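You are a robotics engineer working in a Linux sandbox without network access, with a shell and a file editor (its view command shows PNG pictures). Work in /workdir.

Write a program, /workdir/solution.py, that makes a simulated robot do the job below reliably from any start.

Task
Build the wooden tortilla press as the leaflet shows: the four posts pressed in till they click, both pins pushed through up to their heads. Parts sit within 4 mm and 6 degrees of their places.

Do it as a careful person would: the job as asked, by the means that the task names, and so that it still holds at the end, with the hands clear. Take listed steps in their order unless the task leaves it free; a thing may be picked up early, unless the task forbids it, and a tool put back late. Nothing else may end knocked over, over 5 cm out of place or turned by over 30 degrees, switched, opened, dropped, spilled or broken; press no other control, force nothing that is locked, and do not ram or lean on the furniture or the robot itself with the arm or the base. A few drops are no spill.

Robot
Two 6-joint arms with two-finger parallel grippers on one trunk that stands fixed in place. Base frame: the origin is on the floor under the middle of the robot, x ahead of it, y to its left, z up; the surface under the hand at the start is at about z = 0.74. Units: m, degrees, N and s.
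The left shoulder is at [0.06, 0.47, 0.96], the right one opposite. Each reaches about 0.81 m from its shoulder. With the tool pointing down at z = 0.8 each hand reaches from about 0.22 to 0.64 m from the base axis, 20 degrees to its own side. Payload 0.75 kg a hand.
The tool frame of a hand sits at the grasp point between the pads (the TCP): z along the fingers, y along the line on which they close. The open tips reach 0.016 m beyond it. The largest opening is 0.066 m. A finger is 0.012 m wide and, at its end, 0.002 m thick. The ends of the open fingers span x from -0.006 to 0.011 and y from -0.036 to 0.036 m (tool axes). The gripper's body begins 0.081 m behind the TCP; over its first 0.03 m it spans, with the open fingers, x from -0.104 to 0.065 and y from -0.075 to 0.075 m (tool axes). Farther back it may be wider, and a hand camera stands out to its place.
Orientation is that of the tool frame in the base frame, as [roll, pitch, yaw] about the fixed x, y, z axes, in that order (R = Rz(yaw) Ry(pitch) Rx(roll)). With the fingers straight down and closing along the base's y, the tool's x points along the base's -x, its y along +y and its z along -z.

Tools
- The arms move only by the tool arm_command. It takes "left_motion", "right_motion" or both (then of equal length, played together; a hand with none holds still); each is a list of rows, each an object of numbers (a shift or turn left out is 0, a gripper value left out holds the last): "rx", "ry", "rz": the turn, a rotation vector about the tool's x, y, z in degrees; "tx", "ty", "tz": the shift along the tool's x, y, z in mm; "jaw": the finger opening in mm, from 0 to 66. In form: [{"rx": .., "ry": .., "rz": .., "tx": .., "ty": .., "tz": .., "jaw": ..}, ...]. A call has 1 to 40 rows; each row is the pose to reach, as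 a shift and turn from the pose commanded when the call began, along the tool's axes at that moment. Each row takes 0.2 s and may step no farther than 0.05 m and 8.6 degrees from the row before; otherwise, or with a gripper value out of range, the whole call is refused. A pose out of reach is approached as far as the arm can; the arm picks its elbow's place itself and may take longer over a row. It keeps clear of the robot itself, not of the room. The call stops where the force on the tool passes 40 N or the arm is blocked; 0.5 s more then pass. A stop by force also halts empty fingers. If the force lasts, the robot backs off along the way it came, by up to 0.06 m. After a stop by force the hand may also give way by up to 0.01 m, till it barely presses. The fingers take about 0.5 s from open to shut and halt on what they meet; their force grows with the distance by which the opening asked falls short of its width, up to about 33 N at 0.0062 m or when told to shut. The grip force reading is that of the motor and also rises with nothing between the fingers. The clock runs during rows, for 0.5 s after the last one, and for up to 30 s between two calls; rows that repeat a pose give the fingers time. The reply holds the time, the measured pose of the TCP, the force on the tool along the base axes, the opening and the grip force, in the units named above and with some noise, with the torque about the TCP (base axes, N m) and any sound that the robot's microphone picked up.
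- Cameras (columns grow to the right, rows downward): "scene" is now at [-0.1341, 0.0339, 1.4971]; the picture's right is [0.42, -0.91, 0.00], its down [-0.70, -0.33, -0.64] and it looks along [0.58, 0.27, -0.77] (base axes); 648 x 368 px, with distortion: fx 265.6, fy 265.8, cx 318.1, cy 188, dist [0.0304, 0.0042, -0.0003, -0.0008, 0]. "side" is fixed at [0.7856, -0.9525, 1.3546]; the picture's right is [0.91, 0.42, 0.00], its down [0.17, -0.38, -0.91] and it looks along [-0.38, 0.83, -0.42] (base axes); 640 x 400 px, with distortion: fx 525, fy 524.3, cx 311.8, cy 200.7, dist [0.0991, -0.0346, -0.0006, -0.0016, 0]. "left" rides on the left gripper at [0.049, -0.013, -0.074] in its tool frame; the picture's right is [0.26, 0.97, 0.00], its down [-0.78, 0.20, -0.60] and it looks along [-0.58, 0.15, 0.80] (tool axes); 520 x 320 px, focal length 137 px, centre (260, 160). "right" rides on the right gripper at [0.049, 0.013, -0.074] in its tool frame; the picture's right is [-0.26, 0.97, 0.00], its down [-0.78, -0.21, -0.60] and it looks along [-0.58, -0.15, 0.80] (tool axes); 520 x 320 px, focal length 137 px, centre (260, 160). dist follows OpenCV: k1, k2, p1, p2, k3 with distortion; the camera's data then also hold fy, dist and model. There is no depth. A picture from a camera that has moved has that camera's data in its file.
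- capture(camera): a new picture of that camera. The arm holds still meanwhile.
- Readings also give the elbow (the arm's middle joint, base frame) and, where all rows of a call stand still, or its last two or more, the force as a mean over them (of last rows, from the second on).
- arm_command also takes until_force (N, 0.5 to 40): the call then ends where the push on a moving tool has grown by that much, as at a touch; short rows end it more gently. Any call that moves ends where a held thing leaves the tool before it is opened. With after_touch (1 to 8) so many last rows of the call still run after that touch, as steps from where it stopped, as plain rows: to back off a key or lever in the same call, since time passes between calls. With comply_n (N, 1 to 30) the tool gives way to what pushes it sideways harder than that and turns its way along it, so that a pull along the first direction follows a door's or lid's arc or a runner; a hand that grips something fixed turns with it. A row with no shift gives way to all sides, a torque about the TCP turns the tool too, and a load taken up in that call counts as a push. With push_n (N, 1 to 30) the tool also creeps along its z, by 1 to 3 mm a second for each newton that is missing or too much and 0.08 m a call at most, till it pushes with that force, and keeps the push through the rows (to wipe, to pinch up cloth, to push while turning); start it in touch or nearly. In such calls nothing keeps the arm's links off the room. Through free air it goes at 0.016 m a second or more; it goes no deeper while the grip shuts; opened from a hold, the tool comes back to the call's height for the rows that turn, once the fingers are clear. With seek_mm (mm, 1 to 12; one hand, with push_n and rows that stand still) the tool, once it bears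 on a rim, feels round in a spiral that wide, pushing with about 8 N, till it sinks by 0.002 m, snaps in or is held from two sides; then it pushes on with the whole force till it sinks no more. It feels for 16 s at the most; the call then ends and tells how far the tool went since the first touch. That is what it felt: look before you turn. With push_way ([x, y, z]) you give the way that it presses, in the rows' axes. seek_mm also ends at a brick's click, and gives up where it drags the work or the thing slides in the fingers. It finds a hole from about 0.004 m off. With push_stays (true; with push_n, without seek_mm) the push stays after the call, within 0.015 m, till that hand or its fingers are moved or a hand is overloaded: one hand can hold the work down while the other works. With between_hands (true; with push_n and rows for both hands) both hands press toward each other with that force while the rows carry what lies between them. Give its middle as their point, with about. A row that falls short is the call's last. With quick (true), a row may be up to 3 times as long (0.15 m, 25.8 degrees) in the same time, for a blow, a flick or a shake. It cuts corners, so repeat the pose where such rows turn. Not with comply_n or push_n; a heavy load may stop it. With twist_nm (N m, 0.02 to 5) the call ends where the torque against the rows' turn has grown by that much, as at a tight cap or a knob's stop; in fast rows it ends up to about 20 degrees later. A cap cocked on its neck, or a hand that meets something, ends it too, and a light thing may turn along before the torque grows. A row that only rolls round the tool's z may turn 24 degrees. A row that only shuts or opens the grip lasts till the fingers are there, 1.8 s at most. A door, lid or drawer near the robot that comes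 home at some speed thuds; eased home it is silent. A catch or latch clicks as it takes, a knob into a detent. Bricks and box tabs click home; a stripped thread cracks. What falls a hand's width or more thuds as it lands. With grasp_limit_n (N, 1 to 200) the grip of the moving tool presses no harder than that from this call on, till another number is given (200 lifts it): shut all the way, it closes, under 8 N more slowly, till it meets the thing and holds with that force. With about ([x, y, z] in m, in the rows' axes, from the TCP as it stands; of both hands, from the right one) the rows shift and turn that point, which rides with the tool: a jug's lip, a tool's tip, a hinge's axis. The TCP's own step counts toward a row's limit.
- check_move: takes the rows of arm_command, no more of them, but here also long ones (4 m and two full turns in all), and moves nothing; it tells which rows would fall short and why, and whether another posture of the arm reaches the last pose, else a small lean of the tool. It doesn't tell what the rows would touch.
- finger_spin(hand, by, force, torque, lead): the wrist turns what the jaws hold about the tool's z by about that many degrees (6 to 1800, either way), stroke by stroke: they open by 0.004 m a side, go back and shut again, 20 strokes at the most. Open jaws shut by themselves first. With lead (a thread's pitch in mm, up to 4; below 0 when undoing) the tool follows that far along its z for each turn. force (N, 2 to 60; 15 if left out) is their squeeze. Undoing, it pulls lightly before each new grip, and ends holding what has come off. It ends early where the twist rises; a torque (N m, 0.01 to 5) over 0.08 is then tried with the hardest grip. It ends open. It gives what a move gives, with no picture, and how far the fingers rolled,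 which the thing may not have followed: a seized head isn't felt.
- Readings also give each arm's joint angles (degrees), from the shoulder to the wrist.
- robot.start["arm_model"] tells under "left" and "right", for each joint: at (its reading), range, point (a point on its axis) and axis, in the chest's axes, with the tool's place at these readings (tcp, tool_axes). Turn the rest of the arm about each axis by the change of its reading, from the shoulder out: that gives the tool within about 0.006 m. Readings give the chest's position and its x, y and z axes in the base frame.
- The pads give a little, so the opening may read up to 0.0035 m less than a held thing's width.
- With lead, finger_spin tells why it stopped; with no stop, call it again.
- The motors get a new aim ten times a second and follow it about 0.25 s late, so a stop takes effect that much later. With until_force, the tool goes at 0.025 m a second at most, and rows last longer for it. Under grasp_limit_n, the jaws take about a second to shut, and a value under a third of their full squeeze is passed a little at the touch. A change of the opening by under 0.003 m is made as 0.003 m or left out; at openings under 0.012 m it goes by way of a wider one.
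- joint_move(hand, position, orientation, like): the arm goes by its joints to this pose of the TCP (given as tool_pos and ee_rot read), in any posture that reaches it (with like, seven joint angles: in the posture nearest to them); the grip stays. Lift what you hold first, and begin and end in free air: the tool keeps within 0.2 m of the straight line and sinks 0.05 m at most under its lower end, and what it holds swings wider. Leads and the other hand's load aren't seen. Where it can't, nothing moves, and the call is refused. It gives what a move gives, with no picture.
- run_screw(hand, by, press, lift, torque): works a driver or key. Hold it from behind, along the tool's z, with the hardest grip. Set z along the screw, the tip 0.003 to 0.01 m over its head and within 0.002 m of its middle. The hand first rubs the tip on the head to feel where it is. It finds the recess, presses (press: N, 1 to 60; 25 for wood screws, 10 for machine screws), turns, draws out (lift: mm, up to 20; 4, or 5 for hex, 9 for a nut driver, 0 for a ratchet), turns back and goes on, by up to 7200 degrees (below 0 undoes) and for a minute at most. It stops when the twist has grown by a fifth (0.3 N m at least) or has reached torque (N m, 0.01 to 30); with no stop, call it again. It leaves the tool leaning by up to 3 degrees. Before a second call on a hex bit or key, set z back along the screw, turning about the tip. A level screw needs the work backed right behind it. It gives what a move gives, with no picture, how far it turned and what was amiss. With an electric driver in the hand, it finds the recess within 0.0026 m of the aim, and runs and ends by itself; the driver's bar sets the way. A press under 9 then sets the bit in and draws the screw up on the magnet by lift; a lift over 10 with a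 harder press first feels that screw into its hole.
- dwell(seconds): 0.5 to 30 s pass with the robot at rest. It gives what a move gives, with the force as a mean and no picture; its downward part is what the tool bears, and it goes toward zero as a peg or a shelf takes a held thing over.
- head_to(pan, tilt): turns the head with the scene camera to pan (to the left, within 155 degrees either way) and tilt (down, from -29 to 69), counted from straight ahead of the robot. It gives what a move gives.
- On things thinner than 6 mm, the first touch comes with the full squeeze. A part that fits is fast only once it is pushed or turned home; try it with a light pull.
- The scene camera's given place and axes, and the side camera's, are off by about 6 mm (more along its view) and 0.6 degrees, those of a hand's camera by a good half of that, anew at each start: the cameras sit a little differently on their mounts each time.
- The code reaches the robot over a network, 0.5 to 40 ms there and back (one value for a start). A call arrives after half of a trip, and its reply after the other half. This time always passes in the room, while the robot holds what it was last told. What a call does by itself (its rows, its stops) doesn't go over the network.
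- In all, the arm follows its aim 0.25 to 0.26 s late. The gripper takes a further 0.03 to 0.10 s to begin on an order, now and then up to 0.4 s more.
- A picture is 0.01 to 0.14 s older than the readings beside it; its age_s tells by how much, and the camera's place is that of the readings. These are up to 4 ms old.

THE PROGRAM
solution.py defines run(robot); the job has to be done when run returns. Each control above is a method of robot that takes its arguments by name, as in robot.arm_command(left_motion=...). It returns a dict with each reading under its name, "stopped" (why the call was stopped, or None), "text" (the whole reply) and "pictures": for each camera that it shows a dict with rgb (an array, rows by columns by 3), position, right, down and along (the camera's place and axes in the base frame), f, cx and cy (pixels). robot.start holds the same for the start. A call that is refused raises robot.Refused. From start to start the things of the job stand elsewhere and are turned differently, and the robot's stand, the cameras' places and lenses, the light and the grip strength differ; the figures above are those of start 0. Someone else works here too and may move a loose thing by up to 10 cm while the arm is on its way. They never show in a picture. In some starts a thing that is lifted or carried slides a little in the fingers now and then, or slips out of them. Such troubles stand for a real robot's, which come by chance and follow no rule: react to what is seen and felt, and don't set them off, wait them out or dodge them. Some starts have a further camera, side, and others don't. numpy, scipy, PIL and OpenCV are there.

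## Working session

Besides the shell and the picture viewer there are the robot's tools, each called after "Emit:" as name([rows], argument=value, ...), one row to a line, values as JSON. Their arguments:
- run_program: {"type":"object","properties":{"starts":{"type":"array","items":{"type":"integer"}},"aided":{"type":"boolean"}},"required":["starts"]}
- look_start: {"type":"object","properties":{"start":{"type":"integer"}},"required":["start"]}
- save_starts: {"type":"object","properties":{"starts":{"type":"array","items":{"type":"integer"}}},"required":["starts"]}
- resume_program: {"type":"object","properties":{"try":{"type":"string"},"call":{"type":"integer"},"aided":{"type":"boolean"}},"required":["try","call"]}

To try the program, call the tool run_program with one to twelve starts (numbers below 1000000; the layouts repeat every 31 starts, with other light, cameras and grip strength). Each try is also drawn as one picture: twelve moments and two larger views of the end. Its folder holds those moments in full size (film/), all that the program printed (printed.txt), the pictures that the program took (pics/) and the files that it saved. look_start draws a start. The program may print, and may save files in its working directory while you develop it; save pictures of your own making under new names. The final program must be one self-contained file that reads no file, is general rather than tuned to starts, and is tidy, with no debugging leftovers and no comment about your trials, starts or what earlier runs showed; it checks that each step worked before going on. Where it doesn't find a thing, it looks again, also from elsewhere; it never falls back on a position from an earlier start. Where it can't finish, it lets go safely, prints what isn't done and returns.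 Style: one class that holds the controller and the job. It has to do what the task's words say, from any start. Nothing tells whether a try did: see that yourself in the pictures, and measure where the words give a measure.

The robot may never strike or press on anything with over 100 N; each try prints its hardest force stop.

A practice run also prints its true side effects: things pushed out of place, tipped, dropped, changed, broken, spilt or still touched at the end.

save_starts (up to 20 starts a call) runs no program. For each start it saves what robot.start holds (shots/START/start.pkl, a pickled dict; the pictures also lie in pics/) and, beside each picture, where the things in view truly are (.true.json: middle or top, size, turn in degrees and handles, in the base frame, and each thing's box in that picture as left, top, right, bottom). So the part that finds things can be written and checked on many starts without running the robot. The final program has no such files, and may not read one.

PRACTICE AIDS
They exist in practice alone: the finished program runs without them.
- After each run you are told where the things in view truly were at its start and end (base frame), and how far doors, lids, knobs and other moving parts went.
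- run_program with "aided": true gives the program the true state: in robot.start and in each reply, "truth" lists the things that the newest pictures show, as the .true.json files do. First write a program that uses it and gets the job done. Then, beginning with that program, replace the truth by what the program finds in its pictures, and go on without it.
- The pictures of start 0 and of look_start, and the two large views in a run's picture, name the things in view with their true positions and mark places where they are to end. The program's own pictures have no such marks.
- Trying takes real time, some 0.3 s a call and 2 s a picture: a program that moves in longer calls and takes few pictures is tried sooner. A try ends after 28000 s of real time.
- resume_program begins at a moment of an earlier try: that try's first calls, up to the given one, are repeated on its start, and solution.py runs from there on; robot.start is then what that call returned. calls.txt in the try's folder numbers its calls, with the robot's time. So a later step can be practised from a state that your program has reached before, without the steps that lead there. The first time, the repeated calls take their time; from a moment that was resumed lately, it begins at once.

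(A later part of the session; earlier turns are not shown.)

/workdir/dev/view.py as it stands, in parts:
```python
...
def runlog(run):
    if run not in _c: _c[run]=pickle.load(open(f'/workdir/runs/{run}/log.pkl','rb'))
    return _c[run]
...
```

View /workdir/tmp/m.png

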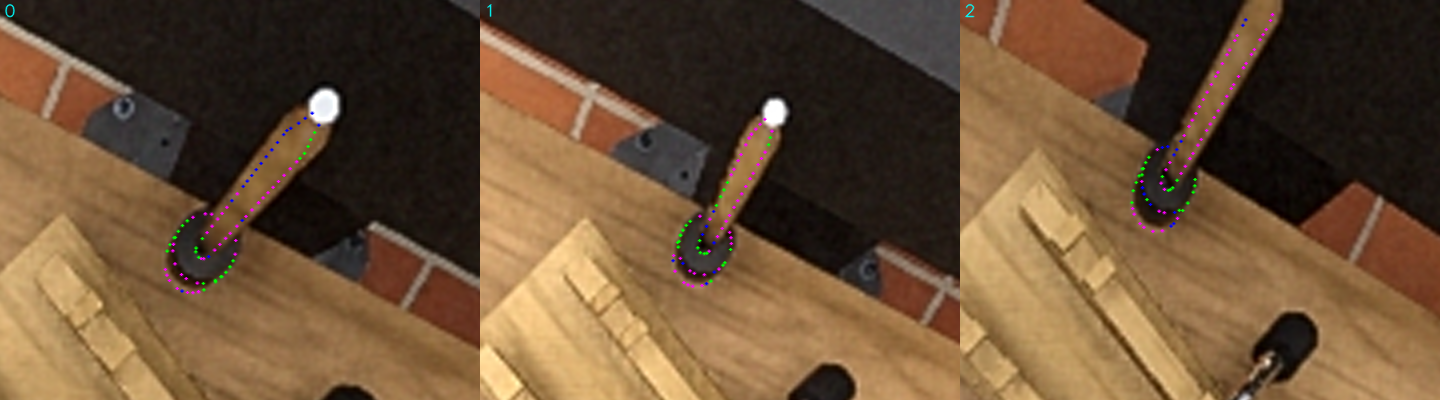

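```bash
cd /workdir; cat src/c_vision.py
```

```text
# ---------------------------------------------------------------- pictures

SHADES = np.array([[0.6], [0.15]])  # how bright an upright face is beside a level one: in the light, and away from it


def stated_pose(picture):
    pose = shift(picture["position"])
    pose[:3, :3] = Rotation.from_matrix(np.c_[picture["right"], picture["down"], picture["along"]]).as_matrix()
    return pose


def project(picture, points):
    """Pixels of points that are given in the camera's frame."""
    x, y = points[..., 0] / points[..., 2], points[..., 1] / points[..., 2]
    if "dist" in picture:
        k1, k2, p1, p2, k3 = picture["dist"]
        r = np.minimum(x * x + y * y, 3)
        grow = 1 + r * (k1 + r * (k2 + r * k3))
        x, y = x * grow + 2 * p1 * x * y + p2 * (r + 2 * x * x), y * grow + p1 * (r + 2 * y * y) + 2 * p2 * x * y
    return np.stack([picture["f"] * x + picture["cx"], picture.get("fy", picture["f"]) * y + picture["cy"]], -1) - 0.5


def in_frame(picture, pixels, border=3):
    return ((pixels > border) & (pixels < np.array(picture["rgb"].shape[1::-1]) - 1 - border)).all(-1)


def cast(scene, eye, rays):
    """What each ray meets first among the scene's (model, pose) pairs and the table."""
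    count = len(rays)
    hit = Record(depth=np.where(rays[:, 2] < -1e-3, (TABLE - eye[2]) / np.minimum(rays[:, 2], -1e-3), 9.0) + 0.006,
                 thing=np.full(count, -1), solid=np.zeros(count, int), normal=np.tile(Z, (count, 1)),
                 colour=np.tile(np.array(COLOURS["table"], float), (count, 1)))
    for k, (model, pose) in enumerate(scene):
        origin, ways = (eye - pose[:3, 3]) @ pose[:3, :3], rays @ pose[:3, :3]
        middle = model.middle - origin
        index = np.flatnonzero(middle @ middle - np.maximum(ways @ middle, 0) ** 2 < model.radius ** 2)
        for first in range(0, len(index), 2000):
            near = index[first:first + 2000]
            slope = (ways[near] @ model.planes[..., :3].reshape(-1, 3).T).reshape(len(near), *model.planes.shape[:2])
            slope[np.abs(slope) < 1e-9] = 1e-9
            reach = -(model.planes[..., :3] @ origin + model.planes[..., 3]) / slope
            entries = np.where(slope < 0, reach, -9)
            face, entry = entries.argmax(2), entries.max(2)
            entry[(entry > np.where(slope > 0, reach, 9).min(2)) | (entry < 0)] = 99
            rows = np.flatnonzero(entry.min(1) < hit.depth[near])
            solid, near = entry[rows].argmin(1), near[rows]
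            hit.depth[near], hit.thing[near], hit.solid[near] = entry[rows, solid], k, solid
            hit.normal[near] = model.planes[solid, face[rows, solid], :3] @ pose[:3, :3].T
            hit.colour[near] = model.colours[solid]
    return hit


def features(colours):
    """Brightness and two hues, scaled so that a change of light moves them little."""
    level = colours.sum(-1) / 3 + 15
    return np.stack([0.35 * np.log(level), (colours[..., 0] - colours[..., 1]) / level,
                     (colours[..., 1] - colours[..., 2]) / level], -1)


def shine_shifts(model, index, sight, pull):
    """Of a steel shaft only the shine has edges. Gives how far inside they tend to lie, in pixels, for either flank."""
    steel = (model.colours == COLOURS["steel"]).all(1)
    radial = model.edges[index, :3] * [1, 0, 1]
    flanks = np.cross(radial, sight)[:, 1:2] * [1, -1] > 0
    shifts = -0.4 * (pull * radial).sum(1) * steel[model.owner[index]]
    return (shifts[:, None] * flanks)[:, :2 * steel.any()]


def outline(picture, camera, scene, k, gap=2.0):
    """Samples of the edges of the scene's k-th thing that should show, about gap pixels apart."""
    model, pose = scene[k]
    edges, relative = model.edges, inverse(camera) @ pose
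    sight = edges[:, :3] - inverse(relative)[:3, 3]
    front = [(sight * edges[:, i:i + 3]).sum(1) < 0 for i in (6, 9)]
    sharp = (edges[:, 6:9] * edges[:, 9:12]).sum(1) < 0.6
    points = apply(relative, edges[:, :3])
    index = np.flatnonzero(((front[0] != front[1]) | (front[0] & sharp)) & (points[:, 2] > 0.01))
    points = points[index]
    pixels = project(picture, points)
    steps = project(picture, points + edges[index, 3:6] @ relative[:3, :3].T * edges[index, 12:]) - pixels
    run = np.cumsum(np.minimum(norm(steps, axis=1), gap)) // gap
    keep = in_frame(picture, pixels) & (np.diff(run, prepend=0) > 0)
    index, points, pixels, steps = index[keep], points[keep], pixels[keep], unit(steps[keep])
    normals = np.c_[-steps[:, 1], steps[:, 0]]
    distance, aside = norm(points, axis=1), np.c_[normals, np.zeros(len(index))] * 0.8 / picture["f"]
    rays = unit(np.vstack([points / points[:, 2:] + way * aside for way in (-1, 1)])) @ camera[:3, :3].T
    hit = Record(**{name: value.reshape(2, len(index), *value.shape[1:])
                    for name, value in vars(cast(scene, camera[:3, 3], rays)).items()})
    slack = 0.002 + 3 * distance / picture["f"]
    own = (hit.thing == k) & (hit.solid == model.owner[index]) & (np.abs(hit.depth - distance) < 2 * slack)
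    differs = (hit.colour[0] != hit.colour[1]).any(1) | (model.creases & (hit.normal.prod(0).sum(1) < 0.7))
    good = own.any(0) & differs & (own | (hit.depth > distance - 0.6 * slack)).all(0)
    lit = hit.colour[:, :, None] * (SHADES + (1 - SHADES) * np.clip(hit.normal[..., 2:, None], 0, 1))
    pull = picture["f"] / points[:, 2:] * np.c_[normals, -(normals * points[:, :2]).sum(1) / points[:, 2]]
    pull = pull @ relative[:3, :3]
    shine = shine_shifts(model, index, sight[index], pull)
    pixels = pixels + normals * shine.sum(1, keepdims=True)
    return Record(pixels=pixels[good], normals=normals[good], sides=lit[:, good], shine=shine[good],
                  jacobian=np.c_[pull, np.cross(edges[index, :3], pull)][good])


def responses(picture, edges, reach):
    """For places on each edge's normal, half a pixel apart: how much they look like that edge, the same by the plain
    step in colour, which peaks right on the edge, and the colours there."""
    offsets = np.arange(-reach - 1, reach + 1.01, 0.5)
    image = picture.setdefault("float", picture["rgb"].astype(np.float32))
    colours = 0
    for aside in (-1, 0, 1):
        centres = edges.pixels + aside * edges.normals[:, ::-1] * [1, -1]
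        grid = (centres[:, None] + edges.normals[:, None] * offsets[:, None]).astype(np.float32)
        colours = colours + cv2.remap(image, grid, None, cv2.INTER_LINEAR, borderMode=cv2.BORDER_REPLICATE) / 3
    seen = features(colours)
    step, likeness = seen[:, 4:] - seen[:, :-4], 0
    for expected in np.swapaxes(features(edges.sides[1]) - features(edges.sides[0]), 0, 1):
        scale = np.c_[np.full(len(expected), 0.2), np.repeat(0.1 + 0.22 * norm(expected[:, 1:], axis=1)[:, None], 2, 1)]
        actual, wanted = step / scale[:, None], (expected / scale)[:, None]
        part = np.clip((actual * wanted).sum(2) / ((wanted ** 2).sum(2) + 1e-6), 0.5, 1.4)
        likeness = np.maximum(likeness, np.exp(-0.5 * ((actual - part[..., None] * wanted) ** 2).sum(2)))
    plain_step = colours[:, 4:] - colours[:, :-4]
    return offsets[2:-2], norm(step, axis=2) * likeness, norm(plain_step, axis=2) * likeness, colours


def match(picture, edges, reach):
    """The offset in pixels and the strength of the best edge near each sample."""
    offsets, response, steep, colours = responses(picture, edges, reach)
    rows = np.arange(len(response))
    peak = (steep >= np.roll(steep, 1, 1)) & (steep > np.roll(steep, -1, 1))
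    peak[:, [0, -1]] = False
    best = (np.sqrt(response) * peak * np.exp(-0.5 * (offsets / reach) ** 2)).argmax(1)
    slope = np.einsum("nsc,nc->ns", colours[:, 3:-1] - colours[:, 1:-3], colours[rows, best + 4] - colours[rows, best])
    window = np.clip(best[:, None] + np.arange(-3, 4), 0, len(offsets) - 1)
    weight = np.maximum(slope[rows[:, None], window], 0)
    weight = np.maximum(weight - 0.3 * weight.max(1, keepdims=True), 0) + 1e-9
    return (weight * offsets[window]).sum(1) / weight.sum(1), response[rows, best] * peak[rows, best]


def root(covariance):
    values, vectors = np.linalg.eigh(covariance)
    return vectors * np.sqrt(np.maximum(values, 1e-14))


def search(picture, edges, factor):
    """The twist that lays the samples best on edges, by a random search that narrows. The factor is the root of the
    twist's covariance."""
    thin = slice(None, None, len(edges.pixels) // 200 + 1)
    edges = Record(pixels=edges.pixels[thin], normals=edges.normals[thin], sides=edges.sides[:, thin],
                   jacobian=edges.jacobian[thin])
    moves = (edges.jacobian @ factor).astype(np.float32)
    scatter = np.percentile(norm(moves, axis=1), 80)
    if scatter < 0.7:
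        return np.zeros(len(factor))
    reach = int(np.clip(3.5 * scatter, 4, 40))
    response = np.minimum(responses(picture, edges, reach)[1], 0.15).astype(np.float32)
    response[:, [0, -1]] = 0
    random = np.random.default_rng(0)
    trials = random.normal(size=(int(np.clip(400 * scatter, 400, 4000)), len(factor)))
    first = np.arange(len(moves)) * response.shape[1]
    for blur, scale in ((0.6, 0.5), (0.45, 0.3), (0.3, 0.15), (0.15, 0.08), (0, 0)):
        soft = cv2.GaussianBlur(response, (0, 1), max(1.0, blur * min(scatter, 12))).ravel()
        places = np.clip(2 * (trials.astype(np.float32) @ moves.T + reach) + 0.5, 0, 4 * reach).astype(int)
        score = soft[first + places].sum(1) - 0.03 * (trials ** 2).sum(1)
        best = np.vstack([trials[np.argsort(-score)[:19]], np.zeros(len(factor))])
        trials = np.vstack([best, np.repeat(best, 40, 0)
                            + scale * random.normal(size=(800, len(factor))) * random.random((800, 1))])
    return factor @ best[0]


def fit(picture, camera, scene, k, covariance, fewest=10):
    """Fits the scene's k-th thing to the picture. Gives the twist of the thing, its information matrix and how
    many of its edges were met; None where too little of it shows. The shifts of a shine are fitted along."""
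    model, pose = scene[k]

    def sample(twist):
        edges = outline(picture, camera, scene[:k] + [(model, pose @ from_twist(twist[:6]))] + scene[k + 1:], k)
        if len(twist) > 6:
            edges.pixels += edges.normals * (edges.shine @ twist[6:])[:, None]
        edges.jacobian = np.c_[edges.jacobian, edges.shine]
        return edges

    edges = sample(np.zeros(6))
    if len(edges.pixels) < fewest:
        return None
    extra = np.eye(edges.shine.shape[1])
    factor = block_diag(root(covariance), extra)
    twist = search(picture, edges, factor)
    for reach in (3, 2, 1.5) if twist.any() else (2,):
        edges = sample(twist) if twist.any() else edges
        if len(edges.pixels) < fewest:
            return None
        offsets, strength = match(picture, edges, reach)
        trust, start = np.clip(strength / 0.15, 0, 1) ** 2 * (strength > 0.025), twist
        for _ in range(6):
            misses = offsets - edges.jacobian @ (twist - start)
            weight = trust / (1 + (misses / (0.3 * reach)) ** 2) ** 2 / 0.6 ** 2
            information = edges.jacobian.T @ (edges.jacobian * weight[:, None])
            evidence = edges.jacobian.T @ (weight * offsets) + information @ start
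            twist = factor @ np.linalg.solve(factor.T @ information @ factor + np.eye(len(twist)), factor.T @ evidence)
    slack = np.clip(0.4 * MM * norm(edges.jacobian[:, :3], axis=1), 0.8, 1.3)
    met = np.clip((strength - 0.015) / 0.05, 0, 1) * (np.abs(offsets - edges.jacobian @ (twist - start)) < slack)
    plain = np.clip(norm(features(edges.sides[1, :, 0]) - features(edges.sides[0, :, 0]), axis=1) / 0.4, 0.25, 1)
    lost = information[:6, 6:] @ np.linalg.inv(information[6:, 6:] + extra) @ information[6:, :6]
    return Record(relative=inverse(camera) @ pose @ from_twist(twist[:6]), twist=twist[:6],
                  information=information[:6, :6] - lost, slope=(evidence - information @ twist)[:6], count=len(met),
                  share=met @ plain / plain.sum())
```

```bash
cd /workdir; cp tmp/src_025/b_shapes.py tmp/src_025/e_find.py src/; diff -r src tmp/src_025; awk '$1>=555 && $1<=735' runs/026_start113/log.txt | grep -v "withdraw\|recover" | cut -c1-175 | head -110
```

```text
diff -r src/i_fit.py tmp/src_025/i_fit.py
249c249
<             self.press(job, (3, 9, 14, 19, 24, 29, 33, 37) if job.step.clicks else (3, 6, 12))
---
>             self.press(job, (3, 9, 14, 19, 24, 29, 33) if job.step.clicks else (3, 6, 12))
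555   901   adv to 18 F1: off [-0.4  0.6 16.5] rot [-0.1  0.1  0.1] F [0.6 0.6 0.6] w 29.1
556   901   look left *lever:0.93/126(0.4mm 0.1d) *base:0.97/58(0.3mm 0.0d)
556   901 lower left
558   903   look left *lever:0.92/126(0.3mm 0.1d) *base:0.91/55(0.5mm 0.1d)
558   903      mid est [-8.9 -0.4 84. ] true [-7.1  0.1 85. ] yaw 0 tilt 1 base [0.471, 0.281] 9.0
559   904   adv to -2 F0: off [-1.2  0.4 -1.6] rot [0.  0.1 0. ] F [-1.4  0.7  2.1] w 29.1
559   904 release left
564   911   look left *lever:0.81/321(2.3mm 1.5d) *base:0.90/107(0.2mm 0.1d)
564   911 appraised lever True off [ 0.7 -0.2 -2. ] rot [-0.9  0.4 -0.2] mid est [-8.6  0.1 78.9] true [-8.1  0.3 79. ] yaw 0 tilt 0 base [0.471, 0.281] 9.0
564   911 ATTEMPT pin of the lever
564   911 pick pin left
566   917   look left *pin:0.91/93(0.5mm 0.5d)
568   918   look left *pin:0.82/111(0.2mm 0.5d)
575   926   close: miss [-1.  -1.1 -1.   0.2 -0.1 -0. ] grip at [-5.3 -1.   9.1] z [ 0.5 -0.3 -0.8] w 0.0185 cost 2.8
576   927   closed 17.6 32.7
578   928   look left *pin:0.75/29(1.1mm 1.9d)[7mm 27d]
578   928 show left
579   931 spot right pin
581   935   look right *pin:0.78/76(0.4mm 1.5d)
582   938 approach left pin of the lever
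584   944   look left *pin:0.89/31(0.4mm 0.8d)[6mm 0d] *base:none[5mm 1d]
584   944      mid est [101.2 -96.1  78. ] true [100.2 -95.9  75. ] yaw -1 tilt 9 base [0.471, 0.281] 9.0
584   944 spot right pin base
584   944 enter left
586   945   look left *pin:0.79/31(0.5mm 0.8d)[5mm 1d] *base:none[5mm 1d]
586   945      mid est [102.6 -85.6  78. ] true [101.  -84.8  75. ] yaw 0 tilt 9 base [0.471, 0.281] 9.0
589   948   adv to 72 F0: off [ -1.6 -79.4   0.7] rot [-0.3 -0.3 -0.8] F [ 9.8 -8.8 -1.3] w 17.6
590   950   adv to 86 F0: off [  0.2 -85.1   0.4] rot [ 0.2 -0.  -0.1] F [-8.5  5.4 -0.3] w 17.6
591   950   look left *pin:0.83/31(0.4mm 1.1d)[6mm 0d] *base:none[5mm 1d]
591   950      mid est [101.8 -84.9  80.4] true [101.  -84.8  77. ] yaw -1 tilt 9 base [0.471, 0.281] 9.0
597   956   adv to 72 F0: off [ -0.4 -79.2  -0.4] rot [-0.7 -0.1 -0.4] F [ 9.5 -9.5 -0.7] w 17.6
598   958   adv to 86 F0: off [  0.9 -86.2  -1.4] rot [-0.1  0.2  0.2] F [-8.3  6.1  0.2] w 17.6
599   958   look left *pin:0.80/31(0.5mm 1.2d)[5mm 0d] *base:none[5mm 1d]
599   958      mid est [102.7 -86.   78.7] true [101.8 -86.   76. ] yaw 0 tilt 9 base [0.471, 0.281] 9.0
601   960   adv to 72 F0: off [ -0.1 -79.3   0.9] rot [-0.6 -0.2 -0.5] F [ 9.8 -9.4 -1.6] w 17.6
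602   962   adv to 86 F0: off [  1.8 -85.1   0.3] rot [0.  0.2 0.2] F [-8.5  5.4 -0.2] w 17.6
603   962   look left *pin:0.79/31(0.6mm 1.4d)[5mm 0d] *base:none[5mm 1d]
603   962      mid est [103.7 -84.8  80.4] true [102. -85.  77.] yaw 0 tilt 9 base [0.471, 0.281] 9.0
606   966   adv to 72 F0: off [  0.8 -79.5  -1.8] rot [-0.6 -0.3 -0.9] F [10.5 -8.3 -0.9] w 17.6
607   968   adv to 86 F0: off [  3.  -86.2  -1.9] rot [-0.1 -0.  -0.2] F [-8.3  5.7  0.5] w 17.6
609   968   look left *pin:0.82/30(0.5mm 3.9d)[5mm 0d] *base:none[5mm 1d]
609   968      mid est [104.1 -85.8  79.6] true [102.9 -85.2  77. ] yaw -1 tilt 9 base [0.471, 0.281] 9.0
611   971   adv to 72 F0: off [  1.4 -79.1   2.2] rot [-0.6 -0.4 -0.6] F [ 9.5 -7.3 -1.5] w 17.6
612   973   adv to 86 F0: off [  3.4 -85.9   2.4] rot [ 0.  -0.2  0. ] F [-8.   5.9 -1.2] w 17.6
614   974   look left *pin:0.82/31(0.4mm 1.4d)[5mm 1d] *base:none[5mm 1d]
614   974      mid est [101.3 -85.1  77.7] true [100.  -84.7  75. ] yaw -1 tilt 9 base [0.471, 0.281] 9.0
616   977   adv to 72 F0: off [ -3.  -79.3  -1.1] rot [-0.6 -0.3 -0.7] F [ 9.6 -8.3 -2. ] w 17.6
617   978   adv to 86 F0: off [ -0.8 -85.2  -2.6] rot [ 0.   0.1 -0.1] F [-8.   6.1 -1. ] w 17.6
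617   978 SETBACK the pin of the lever does not go in @ carry_out > insert > enter
617   978 ATTEMPT pin of the lever
618   980   adv to 97 F0: off [ -0.5 -96.9   0.2] rot [ 0.1 -0.1 -0. ] F [-8.1  6.7 -0.2] w 17.6
622   984 show left
623   989 spot right pin
625   993   look right *pin:0.86/77(0.6mm 4.6d)
626   997 approach left pin of the lever
628  1002   look left *base:0.93/42(0.9mm 0.2d) *pin:0.80/31(0.0mm 0.2d)[6mm 0d]
628  1002      mid est [101.7 -95.1  76.9] true [101.5 -94.   74. ] yaw -1 tilt 7 base [0.471, 0.281] 9.0
628  1002 spot right pin base
628  1002 enter left
630  1003   look left *base:0.98/49(0.1mm 0.0d) *pin:0.83/30(0.1mm 0.2d)[6mm 1d]
630  1003      mid est [101.5 -86.   78.2] true [101.  -84.8  75. ] yaw -1 tilt 7 base [0.471, 0.281] 9.0
632  1006   adv to 72 F0: off [ -1.8 -79.9   0.7] rot [-0.5 -0.2 -0.6] F [ 7.1 -8.6 -3.2] w 17.6
633  1007   adv to 86 F0: off [ -1.2 -86.2  -0.9] rot [-0.2  0.1  0.2] F [-5.6  4.1 -0.4] w 17.6
634  1007   look left *base:0.97/44(0.3mm 0.1d) *pin:0.83/30(0.1mm 0.1d)[6mm 0d]
634  1007      mid est [100.3 -85.7  78.8] true [101.  -84.8  76. ] yaw 0 tilt 7 base [0.471, 0.281] 9.0
638  1011   adv to 72 F0: off [ -0.5 -79.4   0.9] rot [-0.6 -0.5 -1. ] F [ 6.8 -8.2 -2.1] w 17.6
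639  1013   adv to 86 F0: off [  0.7 -86.   -1.9] rot [-0.2 -0.2  0. ] F [-6.1  5.8  0. ] w 17.6
640  1013   look left *base:0.98/53(0.1mm 0.1d) *pin:0.83/32(0.3mm 2.5d)[6mm 0d]
640  1013      mid est [101.9 -85.8  77.9] true [102. -85.  75.] yaw 0 tilt 8 base [0.471, 0.281] 9.0
643  1017   adv to 72 F0: off [ -0.6 -79.7   0. ] rot [-0.5 -0.3 -0.7] F [ 7.  -7.9 -1.3] w 17.6
644  1018   adv to 86 F0: off [  1.6 -86.   -2. ] rot [-0.2 -0.1 -0. ] F [-6.1  4.8  0.4] w 17.6
645  1018   look left *base:0.97/52(0.6mm 0.3d) *pin:0.78/32(0.2mm 3.3d)[6mm 0d]
645  1018      mid est [103.9 -84.8  78.1] true [104.1 -84.3  75. ] yaw 0 tilt 8 base [0.471, 0.281] 9.0
647  1021   adv to 72 F0: off [  2.3 -78.8   1. ] rot [-0.4 -0.4 -0.7] F [ 7.9 -8.3 -1.6] w 17.6
648  1022   adv to 86 F0: off [  4.1 -86.1   0.1] rot [ 0.  -0.  -0.2] F [-5.6  5.2 -0.6] w 17.6
650  1024   look left *base:0.98/55(0.2mm 0.1d) *pin:0.79/32(0.2mm 3.1d)[5mm 1d]
650  1024      mid est [103.5 -85.1  76.7] true [102.9 -85.2  74. ] yaw -1 tilt 8 base [0.471, 0.281] 9.0
652  1026   adv to 72 F0: off [ -0.3 -78.7  -1.5] rot [-0.5 -0.5 -0.9] F [ 7.5 -8.1 -1.4] w 17.6
653  1028   adv to 86 F0: off [  0.6 -86.2  -3.2] rot [ 0.  -0.   0.2] F [-4.2  4.   0.6] w 17.6
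655  1029   look left *base:0.98/47(0.3mm 0.1d) *pin:0.91/32(0.5mm 3.6d)[6mm 1d]
655  1029      mid est [102.  -85.4  81.4] true [102. -85.  79.] yaw -1 tilt 7 base [0.471, 0.281] 9.0
658  1033   adv to 72 F0: off [  0.  -78.2   3.4] rot [-0.3 -0.1 -0.8] F [ 7.  -8.2 -1.1] w 17.6
659  1034   adv to 86 F0: off [ -0.5 -86.4   2.3] rot [-0.3 -0.1  0. ] F [-6.1  4.3  0.4] w 17.6
661  1035   look left *base:0.97/45(0.3mm 0.3d) *pin:0.90/32(0.5mm 3.7d)[6mm 1d]
661  1035      mid est [ 98.7 -86.9  77. ] true [ 99.7 -86.7  74. ] yaw -1 tilt 7 base [0.471, 0.281] 9.0
663  1038   adv to 72 F0: off [ -3.4 -79.   -1. ] rot [-0.3 -0.3 -0.8] F [ 7.4 -8.4 -1.2] w 17.6
664  1039   adv to 86 F0: off [ -3.  -85.9  -2.5] rot [-0.  -0.   0.2] F [-6.4  4.9 -0.5] w 17.6
666  1040   look left *base:0.98/52(0.6mm 0.1d) *pin:0.79/32(0.2mm 3.9d)[6mm 0d]
666  1040      mid est [104.1 -85.5  76.8] true [104.1 -84.3  74. ] yaw 0 tilt 8 base [0.471, 0.281] 9.0
668  1043   adv to 72 F0: off [  1.6 -79.2  -0.6] rot [-0.4 -0.3 -1. ] F [ 8.6 -7.9 -1.9] w 17.6
669  1044   adv to 86 F0: off [  3.7 -85.6  -2.8] rot [-0.1 -0.1 -0.1] F [-5.5  5.3 -0.6] w 17.6
671  1046   look left *base:0.97/47(0.4mm 0.1d) *pin:0.90/32(0.6mm 4.0d)[6mm 1d]
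671  1046      mid est [100.3 -85.6  81.1] true [ 99.8 -85.7  78. ] yaw -1 tilt 8 base [0.471, 0.281] 9.0
673  1048   adv to 72 F0: off [ -4.  -78.8   2.2] rot [-0.4 -0.3 -0.7] F [ 6.4 -6.9 -2.2] w 17.6
674  1050   adv to 86 F0: off [ -2.8 -86.    0.7] rot [-0.1 -0.   0. ] F [-6.2  5.  -0.2] w 17.6
676  1051   look left *base:0.98/49(0.6mm 0.1d) *pin:0.85/32(0.7mm 3.9d)[7mm 1d]
676  1051      mid est [100.2 -86.1  75.2] true [101.  -84.8  72. ] yaw -1 tilt 7 base [0.471, 0.281] 9.0
678  1053   adv to 72 F0: off [ -2.4 -79.4  -2.5] rot [-0.3 -0.2 -0.7] F [ 7.1 -8.1 -2.5] w 17.6
679  1055   adv to 86 F0: off [ -1.2 -86.1  -3.9] rot [-0.   0.1  0.3] F [-6.5  4.9 -0.2] w 17.6
681  1056   look left *base:0.97/52(0.4mm 0.1d) *pin:0.83/34(0.6mm 4.1d)
681  1056      mid est [106.4 -85.9  79.9] true [105.9 -85.6  79. ] yaw 0 tilt 7 base [0.471, 0.281] 9.0
683  1059   adv to 72 F0: off [  2.6 -78.7   3.1] rot [-0.4 -0.4 -1.1] F [ 8.1 -7.5 -1.5] w 17.6
684  1061   adv to 86 F0: off [  4.2 -85.7   1. ] rot [-0.   0.  -0.2] F [-6.4  4.9 -0.4] w 17.6
686  1062   look left *base:0.97/61(0.2mm 0.1d) *pin:0.87/32(0.5mm 1.3d)[5mm 0d]
686  1062      mid est [105.2 -85.3  74.7] true [103.9 -85.3  73. ] yaw 0 tilt 6 base [0.471, 0.282] 9.0
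690  1067   adv to 72 F0: off [  3.6 -79.   -1.7] rot [-0.8 -0.4 -0.6] F [ 7.4 -8.4 -1.6] w 17.6
691  1069   adv to 86 F0: off [  5.2 -86.2  -3.4] rot [-0.3 -0.1 -0.1] F [-6.1  5.3  0.4] w 17.6
691  1069 SETBACK the pin of the lever does not go in @ carry_out > insert > enter
691  1069 ATTEMPT pin of the lever
692  1070   adv to 97 F0: off [ -0.3 -98.1  -0.1] rot [-0.4 -0.1 -0.2] F [-6.   5.   0.1] w 17.6
```

```bash
cd /workdir; F=4 W=130,100 N=3 ./py dev/view.py 026_start113:568:pin 026_start113:578:pin 026_start113:581:pin 026_start113:584:pin 026_start113:625:pin 026_start113:628:pin; cat src/d_sense.py | sed -n 95,287p
```

```text
            result = adjoint(inverse(body.pose)) @ self.jacobian(body.parent)
            if body.states is not None:
                result[:, body.states] += np.eye(6)
        return result

    def relative(self, body, reference):
        """The body's pose as seen from the reference, and the jacobian of its twist."""
        pose = inverse(self.pose(reference)) @ self.pose(body)
        return pose, self.jacobian(body) - adjoint(inverse(pose)) @ self.jacobian(reference)

    def doubt(self, body, reference):
        jacobian = self.relative(body, reference)[1]
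        return jacobian @ self.covariance @ jacobian.T

    def measure(self, body, reference, pose, information, slope, floor):
        """Takes in a measured pose of the body as seen from the reference."""
        soften = np.linalg.inv(np.eye(6) + information @ floor)
        information, slope = soften @ information, soften @ slope
        done = np.zeros(len(self.covariance))
        for _ in range(3):
            present, jacobian = self.relative(body, reference)
            miss = to_twist(inverse(present) @ pose) + jacobian @ done
            cross = self.covariance @ jacobian.T
            gain = cross @ np.linalg.inv(np.eye(6) + information @ jacobian @ cross)
            change = gain @ (information @ miss + slope) - done
            done += change
            for arm in self.arms.values():
                arm.errors += change[arm.states]
            for each in self.bodies:
                each.pose = each.pose @ from_twist(change[each.states])
            if norm(jacobian @ change) < 0.01:
                break
        self.covariance -= gain @ information @ cross.T
        self.covariance = (self.covariance + self.covariance.T) / 2

    def loosen(self, body, covariance):
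        self.covariance[np.ix_(body.states, body.states)] += covariance

    def put(self, body, parent, pose, covariance):
        """Forgets what was known of the body and sets it anew."""
        body.parent, body.pose = parent, pose
        self.covariance[body.states] = self.covariance[:, body.states] = 0
        self.loosen(body, covariance)

    def attach(self, body, parent):
        """From now on the body moves with this parent."""
        pose, jacobian = self.relative(body, parent)
        cross = jacobian @ self.covariance
        self.covariance[body.states], self.covariance[:, body.states] = cross, cross.T
        self.covariance[np.ix_(body.states, body.states)] = cross @ jacobian.T
        body.parent, body.pose = parent, pose

    def note(self, reply):
        """Takes in the readings of a reply."""
        self.clicked |= "snap" in reply["text"].partition("heard:")[2]
        for side, arm in self.arms.items():
            tool = shift(reply[side + "_tool_pos"])
            tool[:3, :3] = Rotation.from_euler("xyz", reply[side + "_ee_rot"], degrees=True).as_matrix()
            sense = -1 if side == "left" else 1
            coarse = np.delete(reply[side + "_joint angles"], 2) * [sense, 1, 1, sense, 1, sense]
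            joints = min(postures(side, tool), key=lambda each: np.abs(each - coarse).max())
            joints = joints if np.abs(joints - coarse).max() < 1 else coarse
            if arm.joints is not None and np.abs(joints - arm.joints).max() > 0.1:
                keep = 0.9 * np.exp(-np.abs(joints - arm.joints).max() / 20)
                local = arm.states[LOCAL]
                arm.errors[LOCAL] *= keep
                self.covariance[local] *= keep
                self.covariance[:, local] *= keep
                self.covariance[local, local] += (1 - keep ** 2) * LOCAL_ERROR ** 2
            arm.joints, arm.basis = joints, self.error_basis(arm, joints)
            arm.opening = reply[side + "_gripper_width"]
        return reply

    # ------------------------------------------------------------ looking

    def middle(self, thing):
        return apply(self.pose(thing), thing.shape.model.middle[None])[0]

    def first(self, kind):
        return self.things[INVENTORY.index(kind)]

    def known(self):
        return [thing for thing in self.things if thing.found]

    def family(self, thing):
        """The thing and all that has been fitted to it."""
        return [thing] + [member for each in self.things if each.parent is thing for member in self.family(each)]

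    def robot_scene(self, *without):
        scene = [(PLATFORM_MODEL, np.eye(4))]
        for arm in self.arms.values():
            frames = self.arm_frames(arm)
            fingers = [frames[-1] @ shift(0, way * arm.opening / 2, 0) for way in (1, -1)]
            if not among(arm, without):
                scene += [(LIMB_MODEL, frames[1] @ turn(Y, ELBOW_SET)), (LIMB_MODEL, frames[3]),
                          (BODY_MODEL, frames[-1]), *zip(FINGERTIP_MODELS, fingers), *zip(KNUCKLE_MODELS, fingers)]
        return scene

    def scene(self, first, *without):
        """All that may show in a picture, beginning with the given thing, if any."""
        things = [first] * bool(first) + [thing for thing in self.known() if not among(thing, (first, *without))]
        return [(thing.shape.model, self.pose(thing)) for thing in things] + self.robot_scene(*without)

    def photograph(self, name):
        reply = self.robot.capture(camera=name)
        picture = dict(reply["pictures"][name], camera=self.cameras[name])
        self.clicked |= "snap" in reply["text"].partition("heard:")[2]
        if name not in self.arms:
            picture["camera"].parent.pose = stated_pose(picture)
        return picture

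    def look(self, name, *focus):
        """Takes a picture and learns from it."""
        self.study(self.photograph(name), focus)

    def study(self, picture, focus=()):
        """Fits to the picture all things that are not in doubt."""
        camera, things = picture["camera"], self.known()
        scene = self.scene(None)
        for thing in self.things:
            thing.seen, thing.absent = 0, False
        sighted = [(thing, outline(picture, self.pose(camera), scene, k)) for k, thing in enumerate(things)
                   if thing.sure or among(thing, focus)]
        sighted.sort(key=lambda each: (each[0].missed > 0, -len(each[1].pixels)))
        standing = [(thing, edges) for thing, edges in sighted if not is_held(thing) and len(edges.pixels) >= 10]
        guess = self.guess_camera(picture, standing) if standing else None
        for thing, edges in sighted:
            if len(edges.pixels) >= 10 or among(thing, focus):
                self.sight(picture, thing, among(thing, focus), None if is_held(thing) else guess)
                guess = None if thing.seen and not is_held(thing) and len(edges.pixels) > 60 else guess

    def guess_camera(self, picture, sighted):
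        """Where a camera of doubtful pose is, judged by all that stands in its view; None if it is known well."""
        pose, doubt = self.pose(picture["camera"]), self.doubt(picture["camera"], sighted[0][0])
        edges = Record(pixels=np.vstack([each.pixels for _, each in sighted]),
                       normals=np.vstack([each.normals for _, each in sighted]),
                       sides=np.hstack([each.sides for _, each in sighted]),
                       jacobian=np.vstack([-each.jacobian @ adjoint(inverse(self.pose(thing)) @ pose)
                                           for thing, each in sighted]))
        if np.median(norm(edges.jacobian @ root(doubt), axis=1)) < 2.5:
            return None
        return pose @ from_twist(search(picture, edges, root(doubt)))

    def sight(self, picture, thing, in_focus, guess=None):
        """Fits one thing to the picture. A thing in focus is also sought farther off, for it may have moved. A held
        pin shows so badly to its own hand's camera that only a gross shift counts."""
        camera, scene, lead = picture["camera"], self.scene(thing), thing.shape.lead[None]
        self.loosen(thing, spread(0.03, 0.02))
        pose, doubt, freedom = self.pose(camera), self.doubt(thing, camera), self.freedom(thing)
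        if guess is not None:
            lever = adjoint(inverse(scene[0][1]) @ guess)
            pose, doubt = guess, self.doubt(thing, None) + lever @ spread(3, 0.7) @ lever.T
        doubt = 2 * doubt + thing.shape.blur
        result = fit(picture, pose, scene, 0, doubt)
        wider = fit(picture, pose, scene, 0, doubt + freedom) if in_focus else None
        if wider and wider.share > GOOD_SHARE and (not result or wider.share > result.share + 0.05 + 4 / wider.count):
            result = wider
        if result and result.share > GOOD_SHARE + 2 / result.count:
            gross = norm(apply(from_twist(result.twist), lead) - lead) > 6 * MM
            if gross or thing.kind != "pin" or thing.parent is not camera.parent:
                self.loosen(thing, freedom * (result is wider))
                self.take_in(picture, thing, result)
        elif result and result.count > 40 and result.share < 0.35:
            thing.absent, thing.missed = True, thing.missed + 1
        return result

    def take_in(self, picture, thing, result):
        """Learns from a fit. How far off a thing is shows worst, and the more so the smaller it seems."""
        ray = unit(inverse(result.relative)[:3, 3] - thing.shape.model.middle)
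        depth = 0.1 * norm(result.relative[:3, 3]) ** 2 / (picture["f"] * thing.shape.model.radius)
        floor = thing.shape.blur + block_diag(np.outer(ray, ray) * depth ** 2, np.zeros((3, 3)))
        self.measure(thing, picture["camera"], result.relative, result.information, result.slope, floor)
        thing.seen, thing.missed = result.share, 0

    def freedom(self, thing, millimetres=7, degrees=8, otherwise=(0.3, 0.5)):
        """The covariance of a slide, between the fingers for a held thing and else level, and of what else it does."""
        if is_held(thing):
            axes = inverse(thing.pose) @ shift(0, 0, 0.006) @ turn(X, 90)
        else:
            axes = inverse(self.pose(thing)) @ shift(self.middle(thing))
        slide = spread((millimetres, millimetres, otherwise[0]), (otherwise[1], otherwise[1], degrees))
        return adjoint(axes) @ slide @ adjoint(axes).T

    def calibrate_mount(self, picture, arm):
        """Finds how a hand's camera sits on its mount from the fingertips in its picture."""
        camera = picture["camera"]
        for model, way in zip(FINGERTIP_MODELS, (1, -1)):
            finger = Record(parent=arm, pose=shift(0, way * arm.opening / 2, 0), states=None)
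            scene = [(model, self.pose(finger))] + [each for each in self.robot_scene() if each[0] is not model]
            result = fit(picture, self.pose(camera), scene, 0, 2 * self.doubt(finger, camera))
            if result and result.share > 0.7:
                self.measure(finger, camera, result.relative, result.information, result.slope, spread(0.15, 0.7))
```

View /workdir/tmp/m.png

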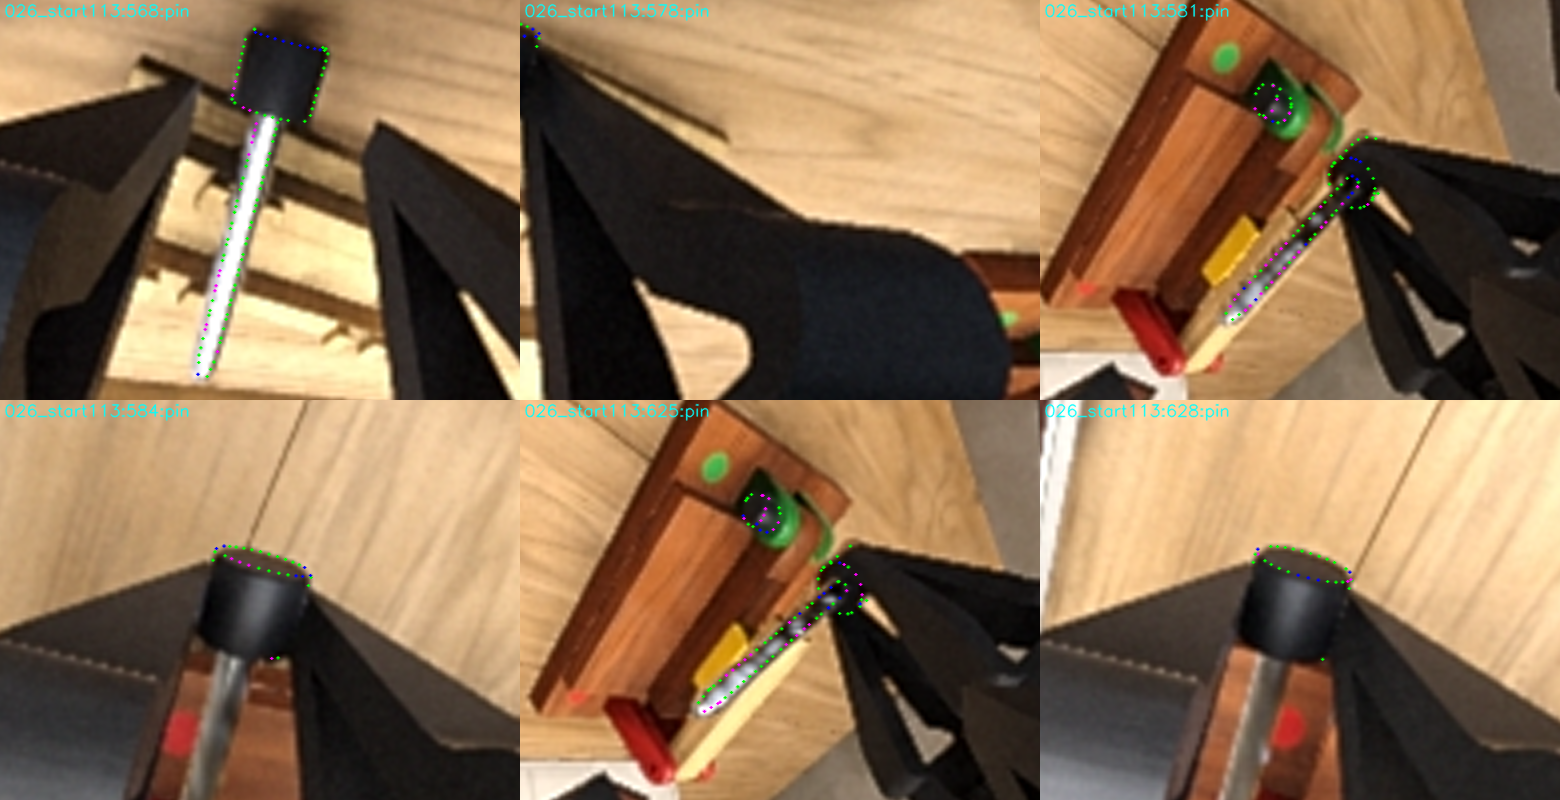

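```bash
cd /workdir; awk '$1>=176 && $1<=290' runs/026_start151/log.txt | grep -v "withdraw\|recover" | cut -c1-165 | head -90; grep -h "mid est" runs/026_start107/log.txt | sed -E 's/^ *([0-9]+) .* base (.*)/\1 \2/' | uniq -f1
```

```text
177   335   look right *tall_post:0.96/170(0.3mm 0.3d)
184   341   close: miss [-2.5 -0.5 -1.3 -0.1 -0.5  0. ] grip at [ 0. 12. 38.] z [ 0. -1.  0.] w 0.03 cost 7.3
185   342   closed 28.8 32.6
187   344   look right *tall_post:0.93/156(1.2mm 1.9d)
187   344 hand_over right tall post 
189   351    !! arm_command stopped in row 5 (right hand): the held thing left the tool; the commanded pose is now the measured one []
189   351 SETBACK the tall post has slipped @ carry_out > insert > fetch > hand_over > travel > travel_to > follow > play > command > command > order
189   351 ATTEMPT red post 1
194   355 locate tall post
194   355 confirm tall post
196   357   look right 
196   357   detect tall post 0.88 [429.  -67.1 767.4] [5mm 0d]
196   357      cpu plan_drag 3.0
196   357 pick tall post right
199   371   look right *tall_post:0.95/159(0.3mm 0.3d)
201   372   look right *tall_post:0.89/163(0.2mm 0.2d)
204   375   close: miss [ 0.6 -0.9  0.3  0.2 -0.  -0.1] grip at [ 0. 12. 29.] z [ 0. -1.  0.] w 0.03 cost 6.2
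205   376   closed 28.8 32.9
207   378   look right *tall_post:0.89/138(0.9mm 0.6d)
207   378 hand_over right tall post 
209   381   look right *tall_post:0.92/167(0.4mm 0.5d)
211   385   look left *tall_post:0.77/58(0.7mm 0.2d)
215   389   settle 4 calls miss [-11.3   1.3  -8.7] [ 0.6 -0.7 -1. ]
216   389   look left *tall_post:0.76/62(0.4mm 0.5d)
220   396   settle 3 calls miss [ 10.8 -19.7  -4.9] [2.4 0.5 0.8]
220   396   close: miss [ -6.2 -41.6   2.9   1.4   1.8   2.9] grip at [-4.  0. 64.] z [ 0.  0. -1.] w 0.0146 cost 3.4
221   397 SETBACK the grip on the tall post is 0 mm wide @ carry_out > insert > fetch > hand_over > close_on > close_on
221   397 ATTEMPT red post 1
226   403 hand_over right tall post 
229   409   look right *tall_post:0.12/137(0.1mm 0.1d)[14mm 25d]
229   409 SETBACK tall post not where expected @ carry_out > insert > fetch > hand_over > check > doubt_about
229   409 ATTEMPT red post 1
232   412 set_down right
238   425 locate tall post
238   425 confirm tall post
240   427   look right 
240   427   detect tall post 0.87 [ 304.9 -182.9  747.2] [5mm 0d]
240   427 pick tall post right
242   435   look right *tall_post:0.98/161(1.1mm 0.3d)
244   437   look right *tall_post:0.95/159(0.8mm 0.3d)
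247   440   close: miss [-0.5 -0.7  0.8 -0.1 -0.1 -0.1] grip at [ 0.  10.6  2. ] z [-0.  -1.   0.3] w 0.03 cost 4.6
248   441   closed 28.8 32.8
250   442   look right *tall_post:0.97/131(1.1mm 0.7d)
250   442 hand_over right tall post 
253   451   look right *tall_post:0.92/133(1.3mm 1.6d)
255   455   look left *tall_post:0.30/93(1.7mm 1.0d)[12mm 59d]
255   455 SETBACK tall post not where expected @ carry_out > insert > fetch > hand_over > check > doubt_about
255   455 ATTEMPT red post 1
260   462 set_down right
267   481 locate tall post
267   481 confirm tall post
271   492   look left 
271   492   detect tall post 0.89 [339.3 143.3 746.9] [6mm 1d]
271   492      cpu plan_drag 6.8
271   492      cpu plan_drag 5.1
271   492 pick tall post left
273   510   look left *tall_post:0.97/179(1.0mm 0.9d)
276   512   look left *tall_post:0.97/177(0.8mm 0.5d)
280   517   settle 4 calls miss [2.3 1.4 1.7] [-0.4 -0.2  0.5]
283   520   close: miss [-0.8 -0.1  1.4  0.1  0.2 -0.3] grip at [ 0. 12. 62.] z [ 0. -1.  0.] w 0.03 cost 7.5
284   520   closed 28.8 32.7
286   522   look left *tall_post:0.91/145(0.7mm 0.3d)
286   522 hand_over left tall post 
288   527   look left *tall_post:0.89/139(1.3mm 0.4d)
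290   531   look right *tall_post:0.90/119(0.9mm 0.4d)
95 [0.359, 0.101] -90.0
336 [0.359, 0.102] -90.0
366 [0.358, 0.102] -90.0
504 [0.359, 0.102] -90.0
556 [0.36, 0.101] -91.0
702 [0.382, 0.107] -82.0
734 [0.384, 0.108] -81.0
```

```bash
cd /workdir; cat dev/calls.py; cat > tmp/c.py <<'E'
from dev.view import *
L=runlog('026_start151')
for n,name,kw,r in L['calls']:
    if 209<=n<=224 and name!='capture':
        k=[x for x in kw if 'motion' in x]
        print(n,name,k,len(kw[k[0]]) if k else '',{a:round(b,1) for a,b in kw[k[0]][-1].items()} if k else '', 'L',r['left_joint angles'],np.round(r['left_tool_pos'],3),r['left_wrist_force'],'R',r['right_joint angles'],r['stopped'])
        if n in(212,215,220): print(r['text'][:400])
E
./py tmp/c.py
```

```text
from dev.view import *
run,side,a,b=sys.argv[1:5]
for n,name,kw,r in runlog(run)['calls']:
    if int(a)<=n<=int(b) and name!='capture': print(n,name[:5],len(kw.get(side+'_motion',[])),'%.0f'%r['time'],np.array(r[side+'_tool_pos'])*1e3,np.array(r[side+'_ee_rot']),'F',np.array(r[side+'_wrist_force']),'w %.1f'%(r[side+'_gripper_width']*1e3),r[side+'_grip_force'])
210 arm_command ['left_motion'] 16 {'tx': -9.2, 'ty': -494.6, 'tz': 215.7, 'rx': 46.5, 'ry': 38.6, 'rz': -18.7} L [37.0, 52.8, 0.0, 53.3, 55.9, 69.2, 32.8] [ 0.4 -0.   0.9] [-6.5, 5.7, 2.0] R [28.8, 40.5, 0.0, 83.0, 54.0, 65.8, -77.4] None
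212 arm_command ['left_motion'] 3 {'tx': -0.8, 'ty': -5.4, 'tz': 25.2, 'rx': 0.2, 'ry': -0.4, 'rz': 0.5} L [37.5, 56.2, 0.0, 48.2, 55.9, 68.2, 34.1] [ 0.5 -0.   0.9] [-6.7, 9.5, 3.6] R [27.6, 40.5, 0.0, 83.2, 53.6, 65.8, -77.4] None
time: 386.2
left_tool_pos: [0.4573, -0.029, 0.8842]
left_ee_rot: [-132.6, -28.3, -177.2]
left_wrist_force: [-6.7, 9.5, 3.6]
left_ft_torque: [-0.04, -0.01, -0.11]
left_gripper_width: 0.0305
left_grip_force: 0.0
left_joint angles: [37.5, 56.2, 0.0, 48.2, 55.9, 68.2, 34.1]
left_elbow: [0.284, 0.298, 1.0781]
right_tool_pos: [0.4333, -0.1093, 0.8477]
right_ee_rot: [146.9, 36.0, -113.6]
right_wrist_forc
213 arm_command ['left_motion'] 1 {'tx': 5.0, 'ty': -0.7, 'tz': 5.3, 'rx': -0.3, 'ry': 0.4, 'rz': 0.2} L [37.6, 56.2, 0.0, 48.2, 55.9, 67.8, 34.3] [ 0.5 -0.   0.9] [-2.2, 8.6, 3.0] R [27.5, 40.5, 0.0, 83.2, 53.5, 65.8, -77.4] None
214 arm_command ['left_motion'] 3 {'tx': 6.1, 'ty': 0.1, 'tz': 5.0, 'rx': -0.5, 'ry': 0.7, 'rz': 0.2} L [37.7, 56.3, 0.0, 48.0, 55.8, 68.0, 34.7] [ 0.5 -0.   0.9] [-5.1, 11.3, 2.4] R [27.5, 40.5, 0.0, 83.3, 53.4, 65.8, -77.4] None
215 arm_command ['left_motion'] 1 {'tx': 5.1, 'ty': -0.6, 'tz': 4.7, 'rx': -0.3, 'ry': 0.4, 'rz': 0.3} L [37.8, 56.7, 0.0, 47.4, 55.8, 68.2, 35.2] [ 0.5 -0.   0.9] [-4.0, 11.4, 3.2] R [27.5, 40.5, 0.0, 83.4, 53.2, 65.9, -77.4] None
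time: 388.8
left_tool_pos: [0.4573, -0.0317, 0.8833]
left_ee_rot: [-132.9, -28.8, -176.7]
left_wrist_force: [-4.0, 11.4, 3.2]
left_ft_torque: [-0.17, 0.01, 0.03]
left_gripper_width: 0.0302
left_grip_force: 0.1
left_joint angles: [37.8, 56.7, 0.0, 47.4, 55.8, 68.2, 35.2]
left_elbow: [0.2841, 0.2961, 1.0748]
right_tool_pos: [0.4333, -0.1114, 0.8465]
right_ee_rot: [146.9, 35.7, -113.5]
right_wrist_fo
217 arm_command ['left_motion'] 9 {'tx': -2.8, 'ty': -7.0, 'tz': 39.1, 'rx': -0.6, 'ry': 1.0, 'rz': 1.2} L [39.6, 65.5, 0.0, 30.3, 55.3, 70.5, 40.8] [ 0.5 -0.1  0.9] [-0.6, 11.5, 13.1] R [27.0, 40.5, 0.0, 84.0, 52.1, 65.8, -77.4] None
218 arm_command ['left_motion'] 4 {'tx': -0.4, 'ty': 10.7, 'tz': 26.1, 'rx': -0.6, 'ry': 0.7, 'rz': 0.1} L [42.4, 68.4, 0.0, 26.7, 56.0, 69.4, 41.4] [ 0.4 -0.1  0.9] [1.3, 5.6, 16.3] R [29.8, 40.8, 0.0, 84.1, 52.3, 65.8, -77.4] None
219 arm_command ['left_motion'] 3 {'tx': -19.3, 'ty': 15.1, 'tz': -11.0, 'rx': -0.7, 'ry': -0.9, 'rz': -1.6} L [42.3, 67.7, 0.0, 28.5, 56.5, 69.0, 40.3] [ 0.4 -0.1  0.9] [10.0, -6.7, 19.6] R [29.9, 40.9, 0.0, 84.2, 52.5, 65.7, -77.4] None
220 arm_command ['left_motion'] 3 {'tx': -2.2, 'ty': -1.2, 'tz': -3.8, 'rx': -0.1, 'ry': -0.5, 'rz': 0.0} L [42.3, 67.7, 0.0, 28.6, 56.7, 69.2, 40.5] [ 0.4 -0.1  0.9] [0.0, 2.0, 18.3] R [30.0, 41.0, 0.0, 84.2, 52.8, 65.6, -77.4] None
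time: 395.5
left_tool_pos: [0.4418, -0.0878, 0.8756]
left_ee_rot: [-128.5, -28.1, 179.1]
left_wrist_force: [0.0, 2.0, 18.3]
left_ft_torque: [-0.77, 0.3, 0.38]
left_gripper_width: 0.0339
left_grip_force: 10.4
left_joint angles: [42.3, 67.7, 0.0, 28.6, 56.7, 69.2, 40.5]
left_elbow: [0.282, 0.2681, 1.0191]
right_tool_pos: [0.4125, -0.099, 0.8372]
right_ee_rot: [146.5, 34.4, -111.1]
right_wrist_force:
221 arm_command ['left_motion'] 1 {'tx': 0.0, 'ty': 0.0, 'tz': 0.0, 'rx': 0.0, 'ry': 0.0, 'rz': 0.0, 'jaw': 0.0} L [41.9, 70.5, 0.0, 28.8, 53.5, 70.4, 40.8] [ 0.4 -0.1  0.8] [3.5, 1.4, 5.3] R [28.7, 41.0, 0.0, 84.0, 53.5, 65.8, -77.3] None
222 arm_command ['left_motion'] 2 {'tx': 4.7, 'ty': 10.4, 'tz': 10.4, 'rx': -2.4, 'ry': 0.4, 'rz': 0.5} L [42.0, 69.3, 0.0, 31.1, 53.4, 69.7, 40.2] [ 0.4 -0.1  0.8] [9.4, -3.9, 7.7] R [29.0, 41.0, 0.0, 84.0, 53.2, 65.8, -77.3] None
223 arm_command ['left_motion'] 1 {'tx': 0.0, 'ty': 0.0, 'tz': -0.0, 'rx': 0.0, 'ry': 0.0, 'rz': 0.0, 'jaw': 12.0} L [42.0, 69.6, 0.0, 30.8, 52.6, 70.4, 40.3] [ 0.4 -0.1  0.8] [0.0, 5.3, 7.2] R [28.7, 41.0, 0.0, 84.0, 53.1, 65.9, -77.3] None
224 arm_command ['left_motion'] 7 {'tx': -4.5, 'ty': 14.7, 'tz': -51.7, 'rx': -0.9, 'ry': 0.3, 'rz': -1.3} L [39.8, 63.8, 0.0, 42.7, 52.1, 72.4, 35.8] [ 0.4 -0.   0.8] [7.4, -7.4, -3.6] R [28.7, 40.7, 0.0, 83.8, 54.0, 65.8, -77.4] None
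```

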